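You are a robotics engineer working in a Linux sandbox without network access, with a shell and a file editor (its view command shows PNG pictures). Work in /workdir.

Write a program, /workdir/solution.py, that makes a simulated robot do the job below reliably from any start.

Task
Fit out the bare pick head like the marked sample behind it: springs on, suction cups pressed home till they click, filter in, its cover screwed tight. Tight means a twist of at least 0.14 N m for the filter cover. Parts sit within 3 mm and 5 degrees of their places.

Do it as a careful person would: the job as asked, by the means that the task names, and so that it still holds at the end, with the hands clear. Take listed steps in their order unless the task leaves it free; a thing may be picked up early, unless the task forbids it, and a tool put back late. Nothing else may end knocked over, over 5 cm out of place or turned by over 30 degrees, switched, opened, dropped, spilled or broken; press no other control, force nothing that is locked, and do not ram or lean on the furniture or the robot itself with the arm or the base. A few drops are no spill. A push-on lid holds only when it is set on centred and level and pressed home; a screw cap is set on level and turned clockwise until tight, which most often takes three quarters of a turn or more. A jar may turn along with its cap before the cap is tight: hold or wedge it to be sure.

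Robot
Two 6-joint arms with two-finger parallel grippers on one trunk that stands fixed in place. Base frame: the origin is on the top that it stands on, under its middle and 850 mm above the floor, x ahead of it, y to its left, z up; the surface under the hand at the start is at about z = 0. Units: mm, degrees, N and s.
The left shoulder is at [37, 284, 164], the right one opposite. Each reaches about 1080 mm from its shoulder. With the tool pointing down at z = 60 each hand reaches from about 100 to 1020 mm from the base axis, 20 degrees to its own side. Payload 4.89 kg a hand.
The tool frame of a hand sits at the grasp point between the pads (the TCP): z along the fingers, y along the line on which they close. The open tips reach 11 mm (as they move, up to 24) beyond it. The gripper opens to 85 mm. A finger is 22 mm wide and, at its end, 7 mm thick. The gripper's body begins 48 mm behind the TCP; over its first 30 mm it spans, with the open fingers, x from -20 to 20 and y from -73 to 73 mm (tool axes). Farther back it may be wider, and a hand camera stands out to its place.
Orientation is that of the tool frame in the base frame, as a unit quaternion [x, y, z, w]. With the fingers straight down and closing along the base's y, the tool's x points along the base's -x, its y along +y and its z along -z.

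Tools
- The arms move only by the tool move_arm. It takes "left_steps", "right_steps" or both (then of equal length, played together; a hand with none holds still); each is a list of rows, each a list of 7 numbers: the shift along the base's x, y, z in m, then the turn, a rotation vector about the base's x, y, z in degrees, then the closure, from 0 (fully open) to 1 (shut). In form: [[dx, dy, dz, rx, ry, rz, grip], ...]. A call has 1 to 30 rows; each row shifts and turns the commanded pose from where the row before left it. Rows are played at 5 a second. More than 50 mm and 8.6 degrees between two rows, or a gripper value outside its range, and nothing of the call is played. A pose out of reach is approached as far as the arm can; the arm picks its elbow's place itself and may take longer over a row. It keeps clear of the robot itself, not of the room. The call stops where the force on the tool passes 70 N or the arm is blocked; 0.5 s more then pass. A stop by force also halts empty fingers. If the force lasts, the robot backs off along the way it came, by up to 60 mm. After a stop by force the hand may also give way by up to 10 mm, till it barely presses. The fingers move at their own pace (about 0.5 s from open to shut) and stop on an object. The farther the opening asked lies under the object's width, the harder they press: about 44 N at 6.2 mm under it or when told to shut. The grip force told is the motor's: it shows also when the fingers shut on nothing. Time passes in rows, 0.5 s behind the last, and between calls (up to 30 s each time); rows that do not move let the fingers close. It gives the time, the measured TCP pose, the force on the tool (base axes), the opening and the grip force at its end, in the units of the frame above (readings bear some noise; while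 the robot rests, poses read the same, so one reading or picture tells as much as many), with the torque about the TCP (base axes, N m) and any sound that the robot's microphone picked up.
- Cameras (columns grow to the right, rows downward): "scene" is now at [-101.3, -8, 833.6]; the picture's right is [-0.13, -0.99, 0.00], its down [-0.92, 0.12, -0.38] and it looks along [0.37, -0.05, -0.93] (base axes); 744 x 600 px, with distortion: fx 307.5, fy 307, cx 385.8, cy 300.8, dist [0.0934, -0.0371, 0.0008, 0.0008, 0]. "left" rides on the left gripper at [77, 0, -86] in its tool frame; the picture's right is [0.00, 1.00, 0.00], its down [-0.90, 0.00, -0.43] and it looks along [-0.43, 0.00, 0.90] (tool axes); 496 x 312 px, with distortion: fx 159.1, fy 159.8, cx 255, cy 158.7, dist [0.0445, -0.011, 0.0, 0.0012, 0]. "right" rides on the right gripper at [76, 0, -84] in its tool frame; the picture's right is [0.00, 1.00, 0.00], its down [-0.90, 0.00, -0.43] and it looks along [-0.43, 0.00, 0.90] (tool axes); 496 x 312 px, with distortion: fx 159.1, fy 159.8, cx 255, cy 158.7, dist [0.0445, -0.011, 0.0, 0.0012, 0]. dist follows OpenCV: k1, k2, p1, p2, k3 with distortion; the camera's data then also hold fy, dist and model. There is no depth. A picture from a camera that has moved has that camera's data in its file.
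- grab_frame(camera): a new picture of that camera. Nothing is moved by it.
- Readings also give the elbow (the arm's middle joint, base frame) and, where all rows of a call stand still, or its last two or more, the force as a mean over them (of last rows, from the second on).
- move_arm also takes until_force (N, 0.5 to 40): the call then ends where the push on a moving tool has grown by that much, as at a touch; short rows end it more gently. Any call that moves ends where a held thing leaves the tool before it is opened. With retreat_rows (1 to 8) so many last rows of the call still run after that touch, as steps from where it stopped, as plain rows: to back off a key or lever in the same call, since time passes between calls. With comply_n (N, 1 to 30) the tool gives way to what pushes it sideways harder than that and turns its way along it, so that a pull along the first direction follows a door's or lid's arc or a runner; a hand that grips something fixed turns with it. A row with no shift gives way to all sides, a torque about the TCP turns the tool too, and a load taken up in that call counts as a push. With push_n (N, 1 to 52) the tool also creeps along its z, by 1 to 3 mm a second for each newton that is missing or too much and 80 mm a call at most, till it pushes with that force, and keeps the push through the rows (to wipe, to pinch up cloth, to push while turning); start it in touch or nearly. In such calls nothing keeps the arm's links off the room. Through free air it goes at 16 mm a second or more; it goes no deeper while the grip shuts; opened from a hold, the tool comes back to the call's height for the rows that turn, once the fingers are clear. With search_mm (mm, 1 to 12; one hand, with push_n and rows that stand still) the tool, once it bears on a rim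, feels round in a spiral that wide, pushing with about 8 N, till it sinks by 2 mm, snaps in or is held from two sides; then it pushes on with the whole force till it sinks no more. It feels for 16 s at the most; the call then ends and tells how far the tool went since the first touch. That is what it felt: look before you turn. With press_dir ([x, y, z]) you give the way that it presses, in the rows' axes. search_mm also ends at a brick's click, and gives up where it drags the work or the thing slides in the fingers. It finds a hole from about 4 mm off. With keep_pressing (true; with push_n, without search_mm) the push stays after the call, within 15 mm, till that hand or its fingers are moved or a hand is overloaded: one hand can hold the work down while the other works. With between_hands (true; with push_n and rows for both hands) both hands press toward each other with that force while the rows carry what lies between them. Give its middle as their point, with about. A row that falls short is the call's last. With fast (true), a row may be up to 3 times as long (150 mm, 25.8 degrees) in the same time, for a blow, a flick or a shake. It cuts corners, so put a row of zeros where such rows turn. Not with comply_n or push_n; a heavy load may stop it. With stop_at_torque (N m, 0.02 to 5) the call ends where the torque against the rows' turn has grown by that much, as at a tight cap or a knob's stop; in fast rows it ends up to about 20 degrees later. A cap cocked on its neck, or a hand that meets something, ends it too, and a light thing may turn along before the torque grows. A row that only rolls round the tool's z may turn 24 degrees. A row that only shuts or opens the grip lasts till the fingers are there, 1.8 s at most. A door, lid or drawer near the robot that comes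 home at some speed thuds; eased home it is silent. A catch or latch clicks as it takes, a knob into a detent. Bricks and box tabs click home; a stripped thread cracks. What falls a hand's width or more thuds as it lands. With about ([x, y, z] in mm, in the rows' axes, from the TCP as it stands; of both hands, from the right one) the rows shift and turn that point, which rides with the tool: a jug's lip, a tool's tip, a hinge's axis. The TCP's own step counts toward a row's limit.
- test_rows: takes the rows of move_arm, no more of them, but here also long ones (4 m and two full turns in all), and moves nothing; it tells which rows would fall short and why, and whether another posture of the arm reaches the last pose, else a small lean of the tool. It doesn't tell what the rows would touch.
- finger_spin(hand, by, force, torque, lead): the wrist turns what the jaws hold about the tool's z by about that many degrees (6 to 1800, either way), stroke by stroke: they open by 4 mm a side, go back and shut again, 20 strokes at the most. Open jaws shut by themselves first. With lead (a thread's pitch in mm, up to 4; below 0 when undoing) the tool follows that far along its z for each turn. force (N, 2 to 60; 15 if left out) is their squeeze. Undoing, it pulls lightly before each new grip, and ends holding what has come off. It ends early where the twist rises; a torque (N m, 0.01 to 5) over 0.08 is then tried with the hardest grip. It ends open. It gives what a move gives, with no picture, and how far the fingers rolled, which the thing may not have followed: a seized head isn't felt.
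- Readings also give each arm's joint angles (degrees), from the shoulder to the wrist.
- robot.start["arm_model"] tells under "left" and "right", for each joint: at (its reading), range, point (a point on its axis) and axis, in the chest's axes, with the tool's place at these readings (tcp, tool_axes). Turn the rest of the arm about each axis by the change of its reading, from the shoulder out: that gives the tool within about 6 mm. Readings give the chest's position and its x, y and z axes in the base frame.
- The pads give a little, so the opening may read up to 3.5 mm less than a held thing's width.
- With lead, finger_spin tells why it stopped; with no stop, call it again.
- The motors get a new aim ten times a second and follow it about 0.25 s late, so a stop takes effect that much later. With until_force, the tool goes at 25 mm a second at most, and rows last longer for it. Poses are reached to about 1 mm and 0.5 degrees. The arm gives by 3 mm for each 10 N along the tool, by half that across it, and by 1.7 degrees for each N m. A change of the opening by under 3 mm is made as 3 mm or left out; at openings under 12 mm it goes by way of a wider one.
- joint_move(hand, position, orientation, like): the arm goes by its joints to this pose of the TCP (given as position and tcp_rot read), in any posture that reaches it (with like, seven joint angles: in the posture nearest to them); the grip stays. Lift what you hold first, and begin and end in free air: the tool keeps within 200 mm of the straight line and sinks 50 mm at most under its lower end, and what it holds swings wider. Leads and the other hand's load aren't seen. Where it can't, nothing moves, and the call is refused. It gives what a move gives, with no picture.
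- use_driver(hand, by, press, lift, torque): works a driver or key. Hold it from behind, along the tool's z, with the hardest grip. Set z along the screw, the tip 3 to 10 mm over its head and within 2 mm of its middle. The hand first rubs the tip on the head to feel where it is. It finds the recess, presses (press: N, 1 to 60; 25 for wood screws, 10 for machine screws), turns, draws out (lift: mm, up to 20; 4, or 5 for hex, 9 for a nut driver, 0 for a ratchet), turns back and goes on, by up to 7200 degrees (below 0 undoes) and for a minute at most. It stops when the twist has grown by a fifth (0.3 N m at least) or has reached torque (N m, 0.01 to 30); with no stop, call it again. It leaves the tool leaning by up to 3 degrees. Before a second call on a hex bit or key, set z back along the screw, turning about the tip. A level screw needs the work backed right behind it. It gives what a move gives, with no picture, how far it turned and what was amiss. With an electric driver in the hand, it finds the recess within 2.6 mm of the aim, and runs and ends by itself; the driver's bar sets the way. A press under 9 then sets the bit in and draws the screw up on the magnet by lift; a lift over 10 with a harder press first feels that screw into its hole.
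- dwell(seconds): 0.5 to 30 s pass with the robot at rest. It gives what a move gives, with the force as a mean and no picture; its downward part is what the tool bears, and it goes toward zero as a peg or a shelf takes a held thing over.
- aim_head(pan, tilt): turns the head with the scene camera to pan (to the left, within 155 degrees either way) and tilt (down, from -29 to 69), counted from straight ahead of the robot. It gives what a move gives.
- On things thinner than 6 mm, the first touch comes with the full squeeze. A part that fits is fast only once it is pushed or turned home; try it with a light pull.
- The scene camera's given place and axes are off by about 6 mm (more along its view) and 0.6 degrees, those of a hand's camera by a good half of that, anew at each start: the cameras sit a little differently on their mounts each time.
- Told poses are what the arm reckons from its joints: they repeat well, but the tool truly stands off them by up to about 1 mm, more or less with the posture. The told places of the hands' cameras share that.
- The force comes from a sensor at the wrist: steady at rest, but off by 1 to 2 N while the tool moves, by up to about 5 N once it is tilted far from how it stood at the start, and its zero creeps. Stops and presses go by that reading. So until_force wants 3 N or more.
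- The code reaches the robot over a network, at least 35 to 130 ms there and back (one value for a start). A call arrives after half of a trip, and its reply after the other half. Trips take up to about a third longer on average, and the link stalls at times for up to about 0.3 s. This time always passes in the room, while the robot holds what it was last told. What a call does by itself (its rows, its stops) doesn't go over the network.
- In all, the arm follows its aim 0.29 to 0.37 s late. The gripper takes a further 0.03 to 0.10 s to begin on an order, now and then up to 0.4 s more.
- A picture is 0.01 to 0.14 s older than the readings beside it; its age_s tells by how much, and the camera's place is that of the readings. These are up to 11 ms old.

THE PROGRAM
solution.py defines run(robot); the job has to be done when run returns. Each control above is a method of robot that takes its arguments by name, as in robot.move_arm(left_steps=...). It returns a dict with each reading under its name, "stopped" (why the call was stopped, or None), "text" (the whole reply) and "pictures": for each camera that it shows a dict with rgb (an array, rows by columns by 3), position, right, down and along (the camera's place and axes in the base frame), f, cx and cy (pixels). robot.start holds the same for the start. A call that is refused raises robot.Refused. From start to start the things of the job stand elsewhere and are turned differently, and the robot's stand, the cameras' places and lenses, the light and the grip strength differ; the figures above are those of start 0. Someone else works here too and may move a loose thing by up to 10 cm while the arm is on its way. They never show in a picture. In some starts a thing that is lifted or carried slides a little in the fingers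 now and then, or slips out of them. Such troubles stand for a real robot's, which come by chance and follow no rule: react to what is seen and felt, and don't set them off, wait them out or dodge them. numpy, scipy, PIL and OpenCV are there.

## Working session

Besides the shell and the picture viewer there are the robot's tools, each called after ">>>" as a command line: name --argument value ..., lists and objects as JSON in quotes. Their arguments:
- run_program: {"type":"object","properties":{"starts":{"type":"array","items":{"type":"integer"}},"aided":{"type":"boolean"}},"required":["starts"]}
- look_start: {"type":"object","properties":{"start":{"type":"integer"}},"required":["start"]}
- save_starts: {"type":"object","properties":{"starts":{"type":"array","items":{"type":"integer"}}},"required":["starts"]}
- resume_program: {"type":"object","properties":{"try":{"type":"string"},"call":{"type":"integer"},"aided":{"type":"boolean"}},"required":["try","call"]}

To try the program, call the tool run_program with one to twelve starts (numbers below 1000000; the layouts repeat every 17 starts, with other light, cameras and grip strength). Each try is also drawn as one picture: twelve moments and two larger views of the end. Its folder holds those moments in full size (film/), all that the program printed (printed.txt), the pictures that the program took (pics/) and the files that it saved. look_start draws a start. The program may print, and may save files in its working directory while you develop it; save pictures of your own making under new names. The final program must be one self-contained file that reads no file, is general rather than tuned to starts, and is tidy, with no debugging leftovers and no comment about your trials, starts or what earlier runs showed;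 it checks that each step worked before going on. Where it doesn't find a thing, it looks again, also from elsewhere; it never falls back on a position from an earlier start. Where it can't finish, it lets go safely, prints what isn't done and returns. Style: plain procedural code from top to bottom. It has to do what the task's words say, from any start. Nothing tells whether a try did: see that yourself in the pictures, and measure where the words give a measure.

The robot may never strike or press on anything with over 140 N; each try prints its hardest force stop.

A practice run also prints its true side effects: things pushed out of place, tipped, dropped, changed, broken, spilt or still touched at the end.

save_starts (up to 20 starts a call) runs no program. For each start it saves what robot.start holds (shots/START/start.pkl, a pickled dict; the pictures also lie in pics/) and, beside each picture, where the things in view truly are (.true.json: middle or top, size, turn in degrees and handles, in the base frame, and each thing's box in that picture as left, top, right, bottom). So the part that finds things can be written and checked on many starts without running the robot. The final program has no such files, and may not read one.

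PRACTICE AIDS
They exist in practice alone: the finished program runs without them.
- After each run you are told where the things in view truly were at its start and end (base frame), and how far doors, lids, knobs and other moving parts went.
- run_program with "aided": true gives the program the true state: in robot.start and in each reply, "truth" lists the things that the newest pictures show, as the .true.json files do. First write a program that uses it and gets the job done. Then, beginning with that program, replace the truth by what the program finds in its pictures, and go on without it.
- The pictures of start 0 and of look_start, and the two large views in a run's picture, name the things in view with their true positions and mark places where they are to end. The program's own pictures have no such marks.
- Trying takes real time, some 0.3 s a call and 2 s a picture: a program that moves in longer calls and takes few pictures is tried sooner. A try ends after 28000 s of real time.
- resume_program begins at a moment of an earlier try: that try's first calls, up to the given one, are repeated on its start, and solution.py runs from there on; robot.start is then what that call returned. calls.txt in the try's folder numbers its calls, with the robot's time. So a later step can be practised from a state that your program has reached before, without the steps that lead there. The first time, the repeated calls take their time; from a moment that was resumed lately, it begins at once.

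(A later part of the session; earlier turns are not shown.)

```bash
cd /workdir; grep -v "true in hand" runs/033_start83/notes.txt | sed -n 3,22p | cut -c1-250; echo; grep -v "true in hand" runs/033_start84/notes.txt | tail -32 | head -24 | cut -c1-250; echo; grep -A7 "DROP" runs/033_start89/notes.txt | cut -c1-330; echo;  grep -v "true in hand" runs/033_start92/notes.txt | grep -A200 "does not go on" | grep -v "inspect.*None" | head -32 | cut -c1-250
```

```text
 #55-99 t95 survey 0 -> None board ([213.  257.6   8. ] 106.0) spots [(163, -200, 372), (277, -282, 420), (333, -336, 412), (112, 80, 380), (178, -99, 948), (200, 299, 220), (214, 256, 128), (248, 197, 188), (225, 214, 0)]
  #99-102 t108 inspect left -> True <spring [202.4 300.5  23. ] [0. 0. 1.]> at [202.4 300.5]
  #102-109 t121 pick left <spring <spring [202.4 300.5  23. ] [0. 0. 1.]>> -> True <spring [-1.7 -0.  24. ] -12.0> w 13.6 F 26 yaw -45 tilt 12
DROP spring at [204.8 298.3 149.9]
     # 112 ['mount'] move_arm None ['heard: thud']
  # 114 mount RAISED Mishap('dropped')
 #117-120 t134 is_on left spring 78.0 -> False dev 
 #120-164 t174 survey 1 -> None board ([213.  257.6   8. ] 106.0) spots [(163, -200, 384), (277, -282, 412), (333, -336, 408), (112, 81, 364), (178, -100, 940), (198, 299, 244), (215, 257, 148), (248, 197, 168), (225, 214, 0)]
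  #166-172 t199 inspect left -> True <spring [197.5 298.3  14.8] [0.9 0.4 0. ]> at [197.5 298.3]
  #172-184 t215 pick left <spring <spring [197.5 298.3  14.8] [0.9 0.4 0. ]>> -> True <spring [-4.  -0.  23.3] 45.0> w 13.6 F 26 yaw 24 tilt 43
   # 189 carry RAISED Mishap('the spring cannot be brought to its place')
   # 209 carry RAISED Mishap('the left hand did not get where it was sent (out of reach)')
   # 237 carry RAISED Mishap('the spring cannot be brought to its place')
   # 265 carry RAISED Mishap('the spring cannot be brought to its place')
   # 293 carry RAISED Mishap('the spring cannot be brought to its place')
   # 321 carry RAISED Mishap('the spring cannot be brought to its place')
   # 349 carry RAISED Mishap('the spring cannot be brought to its place')
   # 377 carry RAISED Mishap('the spring cannot be brought to its place')
Traceback (most recent call last):
  File "solution.py", line 1342, in run

  #539-541 t747 carry right 20.5 -> [225.8 -25.2  88.4] yaw 60 tilt 0
     # 551 ['mount'] move_arm stopped in row 9 (right hand): it sank and bears again, or is held from two sides; the commanded pose is now the measured one ['heard: snap']
 #539-554 t762 mount right -26.0 -> None stops [90, 88]
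 #554-557 t764 is_on right cup -26.0 -> True dev 
  #560-563 t778 inspect left -> True <filter [ 50.5 266.8  13. ] [0. 0. 1.]> at [ 50.5 266.8]
  #563-565 t778 pick left <filter <filter [ 50.5 266.8  13. ] [0. 0. 1.]>> -> False 
  #565-567 t778 pick left <filter <filter [ 50.5 266.8  13. ] [0. 0. 1.]>> -> False 
  #570-574 t797 inspect right -> True <filter [ 51.1 266.2  13. ] [0. 0. 1.]> at [ 51.1 266.2]
   # 582 pick RAISED Mishap('the filter is not in the fingers')
 #585-588 t821 is_on right filter -78.0 -> False dev 
 #588-632 t864 survey 1 -> None board ([193.5 236.2   8. ] 90.0) spots [(202, -539, 88), (286, -242, 924), (193, 191, 0), (193, 236, 0), (193, 281, 0)]
  #634-637 t881 inspect right -> True None at [ 202.5 -539.8]
  #637-640 t885 inspect right -> True <cover [ 288.2 -242.8   19. ] [0. 0. 1.]> at [ 288.2 -242.8]
  #642-645 t897 inspect left -> True None at [193.5 191.2]
  #645-649 t899 inspect left -> True None at [193.5 236.2]
  #649-652 t901 inspect left -> True None at [193.5 281.2]
  # 652 fetch RAISED Mishap('no filter is to be seen within reach')
 #652-655 t905 is_on left filter -78.0 -> False dev 
 #655-726 t968 survey 2 -> None board ([195.5 236.2   8. ] 90.0) spots [(-1, 282, 660), (286, -242, 864), (195, 191, 0), (195, 236, 0), (195, 281, 0)]
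  #728-732 t993 inspect left -> True <filter [ -0.7 280.2  13. ] [0. 0. 1.]> at [ -0.7 280.2]
  #732-736 t993 pick left <filter <filter [ -0.7 280.2  13. ] [0. 0. 1.]>> -> False 
  #736-740 t993 pick left <filter <filter [ -0.7 280.2  13. ] [0. 0. 1.]>> -> False 
  #743-747 t1014 inspect right -> True <filter [ -0.1 279.5  13. ] [0. 0. 1.]> at [ -0.1 279.5]
  #747-754 t1026 pick right <filter <filter [ -0.1 279.5  13. ] [0. 0. 1.]>> -> True <filter [ 0.3  0.  22.1] 0.0> w 17.7 F 27 yaw 15 tilt -0

DROP spring at [262.2 238.9 149.7]
     # 117 ['mount'] move_arm None ['heard: thud, thud']
  # 119 mount RAISED Mishap('dropped')
 #122-125 t132 is_on left spring 78.0 -> False dev 
 #125-169 t173 survey 1 -> None board ([220.1 219.4   8. ] 66.0) spots [(186, -107, 388), (199, -248, 372), (234, -236, 416), (198, -554, 68), (202, 176, 176), (216, 204, 164), (269, -190, 1028), (313, 188, 348), (350, 215, 172), (220, 219, 0), (238, 260, 0)]
  #171-174 t195 inspect left -> True <spring [203.3 177.1  23. ] [0. 0. 1.]> at [203.3 177.1]
  #174-181 t211 pick left <spring <spring [203.3 177.1  23. ] [0. 0. 1.]>> -> True <spring [ 0.2  0.  24. ] 0.0> w 14.0 F 40 yaw -90 tilt 0
  #181-183 t214 carry left 50.0 -> [275.4  76.   67. ] yaw -60 tilt -0

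  # 321 mount RAISED Mishap('the cup does not go on')
  #321-323 t461 carry right 14.0 -> [176.8   6.8  28.8] yaw 75 tilt 32
 #321-327 t468 put_down right -> None 
 #327-330 t471 is_on right cup 78.0 -> False dev 
 #330-374 t512 survey 1 -> None board ([294.6 236.7   8. ] 106.0) spots [(159, -125, 356), (175, -1, 340), (258, -259, 384), (183, 227, 376), (331, -206, 852), (307, 193, 0), (294, 236, 0), (282, 279, 0)]
  #376-379 t532 inspect right -> True <cup [ 259.8 -259.7   10.5] [0. 0. 1.]> at [ 259.8 -259.7]
  #379-386 t545 pick right <cup <cup [ 259.8 -259.7   10.5] [0. 0. 1.]>> -> True <cup [ 0.5  0.  20.1] 0.0> w 12.5 F 19 yaw -0 tilt -0
DROP cup at [316.6 -84.6 149.8]
     # 389 ['mount'] move_arm None ['heard: thud']
  # 391 mount RAISED Mishap('dropped')
 #394-397 t558 is_on right cup 78.0 -> False dev 
 #397-472 t624 survey 2 -> None board ([294.6 236.7   8. ] 106.0) spots [(158, -125, 392), (173, -1, 420), (317, -85, 300), (182, 226, 344), (330, -206, 812), (307, 193, 0), (294, 236, 0), (282, 279, 0)]
  #474-477 t647 inspect right -> True <cup [174.7  -2.   10.5] [0. 0. 1.]> at [174.7  -2. ]
  #477-484 t662 pick right <cup <cup [174.7  -2.   10.5] [0. 0. 1.]>> -> True <cup [ 0.7 -0.  20.7] 0.0> w 11.8 F 32 yaw 60 tilt 0
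  #484-486 t665 carry right 20.5 -> [276.2  78.2  88.7] yaw 45 tilt -0
     # 507 ['mount'] move_arm stopped in row 10 (right hand): it sank and bears again, or is held from two sides; the commanded pose is now the measured one []
     # 518 ['mount'] move_arm stopped in row 10 (right hand): it sank and bears again, or is held from two sides; the commanded pose is now the measured one ['heard: snap']
 #484-521 t732 mount right 78.0 -> None stops [98, 98, 87, 97, 88, 87, 97, 87]
 #521-524 t734 is_on right cup 78.0 -> True dev 
  #524-527 t736 inspect right -> True <cup [ 159.5 -125.8   10.5] [0. 0. 1.]> at [ 159.5 -125.8]
   # 532 pick RAISED Mishap('the cup is not in the fingers')
 #535-538 t751 is_on right cup 26.0 -> False dev 
 #538-582 t792 survey 1 -> None board ([294.6 236.7   8. ] 106.0) spots [(245, -153, 400), (316, -85, 344), (183, 227, 364), (201, -551, 88), (331, -206, 880), (307, 193, 0), (294, 236, 0), (282, 279, 0)]
  #584-587 t810 inspect right -> True <cup [ 246.  -153.    10.5] [0. 0. 1.]> at [ 246. -153.]
  #587-595 t825 pick right <cup <cup [ 246.  -153.    10.5] [0. 0. 1.]>> -> True <cup [ 0.6  0.  20.6] 0.0> w 12.2 F 22 yaw 75 tilt -0
  #595-597 t828 carry right 20.5 -> [276.2  26.1  88.6] yaw 45 tilt -0
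     # 603 ['mount'] move_arm None ['heard: snap']
 #595-606 t857 mount right 26.0 -> None stops [99, 97, 87]
 #606-609 t858 is_on right cup 26.0 -> True dev 
  #609-612 t860 inspect right -> True <cup [315.3 -85.1  10.5] [0. 0. 1.]> at [315.3 -85.1]
  #612-612 t860 pick right <cup <cup [315.3 -85.1  10.5] [0. 0. 1.]>> -> False 
  #612-612 t860 pick right <cup <cup [315.3 -85.1  10.5] [0. 0. 1.]>> -> False 
```

```bash
cd /workdir && ls && cat build.sh && wc -l src/* && cat src/a_top.py src/b_motion.py
```

```text
an1.py
b.sh
base.py
brief.py
build.sh
cal.pkl
cal4.pkl
data.py
drop_test.py
dropped.py
e1.py
e2.py
exp.py
exp_base.py
fault_test.py
fit1.py
fit2.py
fit3.py
lib.py
maps.pkl
notes.sh
out.sh
pics
runs
sheet.py
shots
show.py
solution.py
src
src_v1
start0
sub.py
t_a.py
t_b.py
t_c.py
t_cal.py
t_d.py
t_e.py
t_f.py
t_g.py
t_h.py
t_i.py
t_id.py
t_j.py
t_k.py
t_l.py
t_map.py
t_prof.py
v1.py
v2.py
view
vis0.py
zoom.py
#!/bin/sh
cd /workdir
if [ "$1" = final ]; then cat src/[a-g]_*.py > solution.py; else cat src/[a-g]_*.py src/z_dev.py $1 > solution.py; fi
python3 -c "import ast;ast.parse(open('/workdir/solution.py').read())"
   53 src/a_top.py
  215 src/b_motion.py
  141 src/c_camera.py
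  206 src/d_bench.py
   84 src/dev_collect.py
   86 src/e_parts.py
  168 src/f_plan.py
  403 src/g_job.py
   74 src/z_dev.py
 1430 total
"""Fit out the bare pick head: three springs, three suction cups, the filter and its cover.

Lengths are in mm, angles in degrees and forces in N, all in the robot's base frame.
"""
import contextlib
import itertools
from types import SimpleNamespace

import cv2
import numpy as np
from scipy import ndimage
from scipy.optimize import least_squares
from scipy.spatial.transform import Rotation

HANDS = ("left", "right")
SIDE = {"left": 1, "right": -1}
UP = np.array([0.0, 0.0, 1.0])
FULL_OPENING = 85.2
TRAVEL_HEIGHT, LOW_TRAVEL_HEIGHT = 150.0, 110.0
CELL = 2.0
CAMERA = np.array([77.0, 0.0, -85.0])
CAMERA_AXES = np.array([[0.0, 1.0, 0.0], [-0.9, 0.0, -0.43], [-0.43, 0.0, 0.9]])

BLOCK_LENGTH, BLOCK_WIDTH, BLOCK_TOP = 200.0, 44.0, 28.0
PLATE_LENGTH, PLATE_WIDTH = 250.0, 62.0
BOARD_LENGTH, BOARD_WIDTH, BOARD_TOP = 140.0, 50.0, 8.0
PEGS = (-45.0, 0.0, 45.0)
SPINDLES, BOSS = (78.0, 26.0, -26.0), -78.0
THREAD_PITCH, COVER_TRAVEL = 1.5, 5.0
TIGHT = 0.22

# For each kind of part: its size, the openings to go round it and to hold it, how far under its top it is held,
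# the heights of its foot over the block where it meets its pin and where it is home, whether it goes on
# either way up, and its half width from foot to top.
KINDS = {
    "spring": SimpleNamespace(length=30.0, width=13.7, wide=26.0, shut=7.0, hold=7.0, meets=40.0, home=0.0,
                              either_way=True, profile=[(-15, 6.8), (15, 6.8)]),
    "cup": SimpleNamespace(length=21.0, width=17.0, wide=30.0, shut=5.0, hold=7.0, meets=40.0, home=29.5,
                           either_way=False,
                           profile=[(-10.5, 7.6), (0.5, 7.6), (1.5, 6.6), (3.5, 8.4), (5.8, 6.6), (10.5, 9.0)]),
    "filter": SimpleNamespace(length=26.0, width=18.0, wide=30.0, shut=11.0, hold=8.0, meets=22.0, home=7.0,
                              either_way=True, profile=[(-13, 8.8), (13, 8.8)]),
    "cover": SimpleNamespace(length=38.0, width=33.0, wide=46.0, shut=26.0, hold=10.0, meets=33.0, home=5.0,
                             either_way=False, profile=[(-19, 16.5), (-9, 16.5), (-8.9, 14.2), (19, 14.2)]),
}
# A lying part that is taken by its two ends is handled like a short, wide one that stands.
ENDWISE = " held by its ends"
KINDS.update({name + ENDWISE: SimpleNamespace(length=kind.width, width=kind.length, wide=kind.length + 14.0,
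                                              shut=kind.length - 5.0, hold=kind.width / 2) for name, kind in KINDS.items()})


class Mishap(Exception):
    """A step did not work."""


# ---------------------------------------------------------------- the arms

def other(hand):
    return "right" if hand == "left" else "left"


def wrap(angle):
    return (angle + 180.0) % 360.0 - 180.0


def heading(angle):
    return np.array([np.cos(np.radians(angle)), np.sin(np.radians(angle)), 0.0])


def bearing(vector):
    return np.degrees(np.arctan2(vector[1], vector[0]))


def tool_axes(yaw, tilt=0.0):
    """Tool frame with a level closing line; a positive tilt raises the camera's side."""
    return Rotation.from_euler("ZY", [yaw, tilt + 180.0], degrees=True).as_matrix()


def yaw_and_tilt(axes):
    yaw = np.degrees(np.arctan2(-axes[0, 1], axes[1, 1]))
    return yaw, np.degrees(np.arctan2(-axes[:, 2] @ heading(yaw), -axes[2, 2]))


def pose(job, hand):
    return (np.array(job.reading[hand + "_position"], float),
            Rotation.from_quat(job.reading[hand + "_tcp_rot"]).as_matrix())


def tip_reach(opening):
    """How far the finger tips stand beyond the tool's centre point."""
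    return float(np.interp(opening, [0, 18, 35, 55, 70, 85], [24.0, 24.2, 23.2, 19.9, 16.2, 10.8]))


def wrist_and_swing(job, hand, place, axes):
    """Where the wrist is for a tool pose, and the heading of the arm's plane."""
    wrist = place - 242.0 * axes[:, 2]
    offset = wrist - job.bases[hand]
    return wrist, bearing(offset) + SIDE[hand] * np.degrees(np.arcsin(134.0 / max(np.hypot(*offset[:2]), 134.0)))


def posture(job, hand, place, axes):
    """The arm's joint centres for a tool pose, or None where the joints do not allow it."""
    base, (wrist, swing) = job.bases[hand], wrist_and_swing(job, hand, place, axes)
    ahead, across = heading(swing), heading(swing + 90.0)
    link = np.cross(axes[:, 2], across)
    if np.hypot(*(wrist - base)[:2]) < 145.0 or np.linalg.norm(link) < 0.3:
        return None
    link /= np.linalg.norm(link)
    out, rise = (wrist - 100.0 * link - base) @ ahead, (wrist - 100.0 * link - base)[2]
    span = np.hypot(out, rise)
    roll = np.degrees(np.arctan2(axes[:, 1] @ link, -axes[:, 0] @ link))
    if not 158.0 < span < 800.0 or abs(roll) > 171.0 or abs(swing) > 165.0:
        return None
    lift = np.arctan2(rise, out) + np.arccos((425.0 ** 2 + span ** 2 - 392.0 ** 2) / (850.0 * span))
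    elbow = base + 425.0 * (np.cos(lift) * ahead + np.sin(lift) * UP)
    return SimpleNamespace(swing=swing, inward=-SIDE[hand] * across, elbow=elbow, wrist=wrist, bend=wrist - 100.0 * link)


def line_gap(points, start, end):
    along = np.clip((points - start) @ (end - start) / ((end - start) @ (end - start)), 0.0, 1.0)
    return np.linalg.norm(points - start - along[:, None] * (end - start), axis=1)


def hand_boxes(opening):
    """Boxes (low corner, high corner) round the hand's +y half, in the tool frame."""
    tip, half = tip_reach(opening), opening / 2.0
    return np.array([[[-11, half, tip - 20], [11, half + 7.5, tip]],
                     [[-11, half, tip - 38], [11, half + 14, tip - 20]],
                     [[-16, half, tip - 52], [16, half + 26, tip - 36]],
                     [[-20, 0, -100], [20, min(half + 48, 73), tip - 52]],
                     [[-40, 0, -290], [40, 42, -72]],
                     [[30, 0, -125], [100, 24, -68]]], float)


def body_gap(job, hand, place, axes, opening):
    """Rough distance from the hand and wrist to the robot's own base, upper arms and mast."""
    arm = posture(job, hand, place, axes)
    if arm is None:
        return -np.inf
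    wide = min(opening / 2.0 + 48.0, 73.0) - 20.0
    balls = np.array([[0, opening / 2, 5, 14], [0, -opening / 2, 5, 14], [0, wide, -60, 22], [0, -wide, -60, 22],
                      [0, 0, -95, 42], [0, 0, -145, 42], [0, 0, -195, 42], [0, 0, -242, 50], [77, 0, -90, 22]])
    centres = np.vstack([place + balls[:, :3] @ axes.T, arm.bend])
    radii = np.append(balls[:, 3], 50.0)
    base, far_base = job.bases[hand], job.bases[other(hand)]
    far_arm = posture(job, other(hand), *pose(job, other(hand)))
    rods = [(base * [1, 1, 0], base, 70.0), (base, base + 145.0 * arm.inward, 62.0),
            (base + 138.0 * arm.inward, arm.elbow + 138.0 * arm.inward, 54.0),
            (far_base * [1, 1, 0], far_base, 70.0), (np.zeros(3), 130.0 * UP, 62.0), (np.zeros(3), 800.0 * UP, 40.0)]
    if far_arm is not None:
        rods += [(far_base, far_base + 145.0 * far_arm.inward, 62.0),
                 (far_base + 138.0 * far_arm.inward, far_arm.elbow + 138.0 * far_arm.inward, 54.0)]
    return min((line_gap(centres, start, end) - radii - radius).min() for start, end, radius in rods)


def route(job, hand, start, goal, height=TRAVEL_HEIGHT):
    """Poses from start to goal: up, round the arm's base with the tool upright, and down."""
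    base, ends = job.bases[hand], []
    for place, axes in (start, goal):
        swing, (yaw, tilt) = wrist_and_swing(job, hand, place, axes)[1], yaw_and_tilt(axes)
        ends.append(np.array([np.hypot(*(place - base)[:2]), bearing(place - base), place[2], swing + wrap(yaw - swing), tilt]))
    first, last = ends
    raised = [np.r_[end[:2], max(end[2], height), end[3:]] for end in ends]
    keys = [first, *raised, last]
    if abs(last[3] - first[3]) > 20.0 or abs(last[1] - first[1]) > 20.0:
        keys[2:2] = [np.r_[max(end[0], 300.0), end[1:4], 0.0] for end in raised]
    poses = []
    for here, there in zip(keys, keys[1:]):
        change = there - here
        length = np.linalg.norm([change[0], np.radians(change[1]) * max(here[0], there[0]), change[2]])
        if length < 0.01 and np.hypot(*change[3:]) < 0.01:
            continue
        count = int(max(length / 45.0, np.hypot(*change[3:]) / 7.5)) + 1
        for key in np.linspace(here, there, count + 1)[1:]:
            poses.append((base * [1, 1, 0] + key[0] * heading(key[1]) + key[2] * UP, tool_axes(*key[3:])))
    return poses or [goal]


def closure(opening):
    return float(np.clip(1.0 - opening / FULL_OPENING, 0.0, 1.0))


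def rows_through(start, poses, opening):
    rows = []
    for (place, axes), (next_place, next_axes) in zip([start] + poses, poses):
        turn = Rotation.from_matrix(next_axes @ axes.T).as_rotvec(degrees=True)
        rows.append([*((next_place - place) / 1000.0).tolist(), *turn.tolist(), closure(opening)])
    return rows


def passable(job, hand, poses, opening):
    """Whether the arm can follow these poses from where it is."""
    if any(posture(job, hand, *each) is None for each in poses[len(poses) // 2:]):
        return False
    few = [poses[i] for i in np.unique(np.linspace(0, len(poses) - 1, 30).round().astype(int))]
    try:
        reply = job.robot.test_rows(**{hand + "_steps": rows_through(pose(job, hand), few, opening)})
    except job.robot.Refused:
        return False
    return "fall short" not in reply["text"]


def note(job, reply):
    job.reading = reply
    job.clicked |= any(line.startswith("heard") and ("snap" in line or "click" in line)
                       for line in reply["text"].splitlines())


def play(job, hand, rows, **options):
    """Play rows; tells whether they were stopped."""
    for first in range(0, len(rows), 30):
        note(job, job.robot.move_arm(**{hand + "_steps": rows[first:first + 30]}, **options))
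        if job.reading["stopped"]:
            return True
    return False


def follow(job, hand, poses, opening):
    stopped = play(job, hand, rows_through(pose(job, hand), poses, opening))
    if not stopped and 4.0 < np.linalg.norm(pose(job, hand)[0] - poses[-1][0]) < 30.0:
        stopped = shift(job, hand, poses[-1][0] - pose(job, hand)[0], opening)
    if stopped or np.linalg.norm(pose(job, hand)[0] - poses[-1][0]) > 4.0:
        raise Mishap(f"the {hand} hand did not get where it was sent ({job.reading['stopped'] or 'out of reach'})")


def travel(job, hand, goal, opening, height=TRAVEL_HEIGHT, then=()):
    """Go to a pose if the arm can get there and on through the poses in `then`."""
    poses = route(job, hand, pose(job, hand), goal, height)
    if not passable(job, hand, poses + list(then), opening):
        return False
    follow(job, hand, poses, opening)
    return True


def shift(job, hand, offset, opening, stride=20.0, **options):
    count = int(np.linalg.norm(offset) / stride) + 1
    row = [*(np.asarray(offset, float) / count / 1000.0).tolist(), 0.0, 0.0, 0.0, closure(opening)]
    return play(job, hand, [row] * count, **options)


def set_fingers(job, hand, opening):
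    shift(job, hand, np.zeros(3), opening)
    return job.reading[hand + "_grip_width"]


def settle(job, hand, place, opening, within=0.3):
    """Work off the joints' friction until the tool stands over the place."""
    for gain in (1.0, 0.7, 0.7, 0.5, 0.5, 0.5, 0.5):
        error = place - pose(job, hand)[0]
        if np.hypot(*error[:2]) < within and abs(error[2]) < 1.0:
            break
        shift(job, hand, gain * error, opening)


def park(job, hand):
    """Take a hand up and out to its own side, clear of the other arm; by its joints where no route is open."""
    place, axes = job.bases[hand] * [1, 1, 0] + 380.0 * heading(70.0 * SIDE[hand]) + 330.0 * UP, tool_axes(70.0 * SIDE[hand])
    if np.linalg.norm(pose(job, hand)[0] - place) < 10.0:
        return
    for height in (330.0, TRAVEL_HEIGHT, 230.0, LOW_TRAVEL_HEIGHT):
        if travel(job, hand, (place, axes), FULL_OPENING, height):
            return
    shift(job, hand, max(200.0 - pose(job, hand)[0][2], 0.0) * UP, FULL_OPENING)
    try:
        note(job, job.robot.joint_move(hand=hand, position=place.tolist(), like=list(job.robot.start[hand + "_joint angles"]),
                                       orientation=Rotation.from_matrix(axes).as_quat().tolist()))
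    except job.robot.Refused:
        raise Mishap(f"the {hand} hand cannot be taken out of the way") from None
```

```bash
cd /workdir && cat src/f_plan.py
```

```text
# ---------------------------------------------------------------- choosing poses

def hand_points(opening):
    """Points all over the hand, in the tool frame."""
    points = []
    for (low, high), step in zip(hand_boxes(opening), (3.5, 5.0, 6.0, 10.0, 14.0, 10.0)):
        sides = [np.linspace(start, end, int((end - start) / step) + 2) for start, end in zip(low, high)]
        box = np.stack(np.meshgrid(*sides), axis=-1).reshape(-1, 3)
        points.append(box[((box == low) | (box == high)).any(1)])
    return np.vstack(points + [each * [1, -1, 1] for each in points])


def pose_cost(job, hand, place, axes, opening, room, points):
    """How much a pose crowds the things on the bench and the robot itself; infinite where it would touch them."""
    arm = posture(job, hand, place, axes)
    if arm is None or min(arm.wrist[2], arm.bend[2]) < 110.0:
        return np.inf
    placed = place + points @ axes.T
    cells, clear = cells_of(job, placed), placed[:, 2] - np.where(points[:, 2] < -10.0, 6.0, 0.5)
    cost = sum(weight for heights, weight in zip(room, (np.inf, 30.0, 10.0, 4.0)) if (clear < heights[cells]).any())
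    if np.isinf(cost):
        return cost
    gap, (yaw, tilt) = body_gap(job, hand, place, axes, opening), yaw_and_tilt(axes)
    return np.inf if gap < -5.0 else cost + max(22.0 - gap, 0.0) + abs(wrap(yaw - arm.swing)) / 25.0 + 0.8 * abs(tilt)


def cheapest_first(options):
    return sorted((option for option in options if np.isfinite(option[0])), key=lambda option: option[0])


def look_down_on(job, hand, place, stances, opening, yaw=None):
    """A picture from straight over a place, with the first (camera height, tilt) that the arm can take; or None."""
    points, room = hand_points(opening), room_heights(job)
    yaw = yaw_and_tilt(pose(job, hand)[1])[0] if yaw is None else yaw
    for height, tilt in stances:
        options = []
        for turn in np.arange(-180.0, 180.0, 20.0):
            axes = tool_axes(yaw + turn, tilt)
            goal = place * [1, 1, 0] + height * UP - axes @ (CAMERA + job.mounts[hand][:3] @ CAMERA_AXES)
            options.append((pose_cost(job, hand, goal, axes, opening, room, points) + abs(turn) / 10.0, (goal, axes)))
        if any(travel(job, hand, goal, opening) for _, goal in cheapest_first(options)[:3]):
            return look(job, hand)
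    return None


def grasp_place(part, axes, floor):
    """Where the tool's centre goes for the pads to hold the part well and still clear the floor."""
    kind = KINDS[part.kind]
    tip = tip_reach(kind.width)
    pad = level_grid([-11.0, tip - 30.0], [11.0, tip], 1.0, 0.0).reshape(-1, 3)[:, [0, 2, 1]] @ axes.T
    if abs(part.axis[2]) > 0.5:
        place = part.middle + (kind.length / 2 - kind.hold) * UP - (tip - 8.0) * axes[:, 2]
        return place + max(floor + 3.0 - place[2] - pad[:, 2].min(), 0.0) * UP
    height = max(floor + 1.5, part.middle[2] - 9.0) - pad[:, 2].min()
    touching = pad[np.abs(pad[:, 2] + height - part.middle[2]) < 1.0].mean(0)
    beyond = (pad[(pad[:, 2] + height < part.middle[2] + 22.0)] - touching) @ -part.axis
    ahead = np.clip(beyond.max() + 3.0 - kind.length / 2, 0.12 * kind.length, 0.25 * kind.length)
    return (part.middle + ahead * part.axis - touching) * [1, 1, 0] + height * UP


def in_hand(part, place, axes):
    """The part as the closed fingers hold it: its middle in the tool frame, and its lean against the tool."""
    yaw, tilt = yaw_and_tilt(axes)
    lean = np.degrees(np.arctan2(part.axis @ heading(yaw), part.axis[2]))
    return SimpleNamespace(kind=part.kind, middle=(part.middle - place) @ axes * [1, 0, 1], lean=wrap(lean - tilt))


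def grasps(job, hand, part, room, yaws=range(0, 360, 15)):
    """Ways to take the part, as (cost, pose, held part)."""
    kind, tilts, options = KINDS[part.kind], (0, 12, -12, 22, -22, 32, -32, 45, 55, 62), []
    closed, lying = hand_points(kind.width), abs(part.axis[2]) < 0.5
    points = np.vstack([hand_points(kind.wide), closed[closed[:, 2] > 5.0]])
    if lying:
        yaws, tilts = bearing(part.axis) + np.array([0.0, 180.0]), range(-40, 71, 5)
    for axis in (part.axis, -part.axis) if lying and kind.either_way else (part.axis,):
        turned = SimpleNamespace(kind=part.kind, middle=part.middle, axis=axis)
        for yaw, tilt in itertools.product(yaws, tilts):
            axes = tool_axes(yaw, tilt)
            place = grasp_place(turned, axes, support(job, part.middle))
            cost = pose_cost(job, hand, place, axes, kind.wide, room, points)
            options.append((cost, (place, axes), in_hand(turned, place, axes)))
    return cheapest_first(options)


def settings(job, hand, held, middle, lean, room):
    """Poses that bring the held part's middle to a place with the given lean, as (cost, pose)."""
    tilt, opening, options = wrap(lean - held.lean), KINDS[held.kind].wide, []
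    points = hand_points(opening)
    for yaw in np.arange(0.0, 360.0, 15.0) if -56.0 < tilt < 71.0 else ():
        axes = tool_axes(yaw, tilt)
        place = middle - axes @ held.middle
        options.append((pose_cost(job, hand, place, axes, opening, room, points), (place, axes)))
    return cheapest_first(options)


def seat_of(head, name, station, height=None):
    """Where the middle of a part is when its foot is home, or at the given height over the block."""
    kind = KINDS[name]
    return on_head(head, station, 0.0, (kind.home if height is None else height) + kind.length / 2)


def grasps_to_fit(job, hand, spot, station):
    """The grasps from which the part at the spot can go straight onto its station."""
    part, room, costs, options = spot.part, room_heights(job, spot, station), {}, []
    if part.axis[2] < 0.5 and not KINDS[part.kind].either_way:
        return []
    for cost, grasp, held in grasps(job, hand, part, room_heights(job, spot)):
        key = round(held.lean), *np.round(held.middle)
        if key not in costs:
            ways = settings(job, hand, held, seat_of(job.head, part.kind, station), 0.0, room)
            costs[key] = ways[0][0] if ways else np.inf
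        options.append((cost + costs[key], grasp, held))
    return cheapest_first(options)


def leans_on_bench(held):
    """How the held part can be put on the bench, as (cost, lean): upright if possible, else on its side."""
    return cheapest_first((1.4 * abs(lean) + 0.8 * abs(wrap(lean - held.lean)), lean) for lean in (0.0, 90.0, -90.0, 180.0)
                          if -38.0 < wrap(lean - held.lean) < 66.0)


def grasps_to_move(job, hand, spot):
    """The grasps for putting the part at the spot elsewhere, those first that turn it nearest to upright."""
    part, room = spot.part, room_heights(job, spot)
    options = cheapest_first((cost + leans_on_bench(held)[0][0], grasp, held)
                             for cost, grasp, held in grasps(job, hand, part, room) if leans_on_bench(held))
    if abs(part.axis[2]) > 0.5:
        return options
    yaws, by_ends = bearing(part.axis) + np.array([90.0, -90.0]), []
    for higher, aside in itertools.product((0.0, 10.5), (0.0, 8.0, -8.0)):
        aim = SimpleNamespace(kind=part.kind + ENDWISE, middle=part.middle + aside * heading(yaws[0]) + higher * UP, axis=UP)
        by_ends += [(cost + abs(aside) + higher, grasp, held) for cost, grasp, held in grasps(job, hand, aim, room, yaws)]
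    return options[:25] + cheapest_first(by_ends)


def free_places(job, hand, room):
    """A few roomy places on the bench, near the head and well within the hand's reach."""
    clearance = ndimage.distance_transform_edt(room[0] == 0.0) * CELL
    merit = (np.minimum(clearance, 70.0) - 0.1 * distance(job.grid, job.head[:3])
             - 0.4 * np.maximum(np.abs(distance(job.grid, job.bases[hand]) - 430.0) - 130.0, 0.0))
    places = []
    for _ in range(6):
        places.append(job.grid[np.unravel_index(np.where(clearance > 30.0, merit, -np.inf).argmax(), merit.shape)])
        clearance[distance(job.grid, places[-1]) < 60.0] = 0.0
    return [place * [1, 1, 0] for place in places]


def settings_on_bench(job, hand, held):
    """Poses that put the held part down at a free place where it is easy to take again, as (cost, pose)."""
    kind, room = KINDS[held.kind], room_heights(job)
    points, places = hand_points(kind.wide), free_places(job, hand, room)
    for _, lean in leans_on_bench(held):
        lying, options = abs(lean) == 90.0, []
        rest = (kind.width if lying else kind.length) / 2
        lowest = ((points - held.middle) @ tool_axes(0.0, lean - held.lean)[2]).min()
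        for rank, place in enumerate(places):
            for cost, (goal, axes) in settings(job, hand, held, place + np.clip(1.0 - lowest, rest, rest + 6.0) * UP, lean, room):
                if lying:
                    yaw = yaw_and_tilt(axes)[0] + 90.0 - lean
                    part = SimpleNamespace(kind=held.kind, middle=place + rest * UP, axis=heading(yaw))
                    cost += min(120.0, *(pose_cost(job, hand, grasp_place(part, again, 0.0), again, kind.wide, room, points)
                                         for again in (tool_axes(yaw, 55.0), tool_axes(yaw + 180.0, -35.0))))
                options.append((cost + 4.0 * rank, (goal, axes)))
        if cheapest_first(options):
            return cheapest_first(options)
    return []
```

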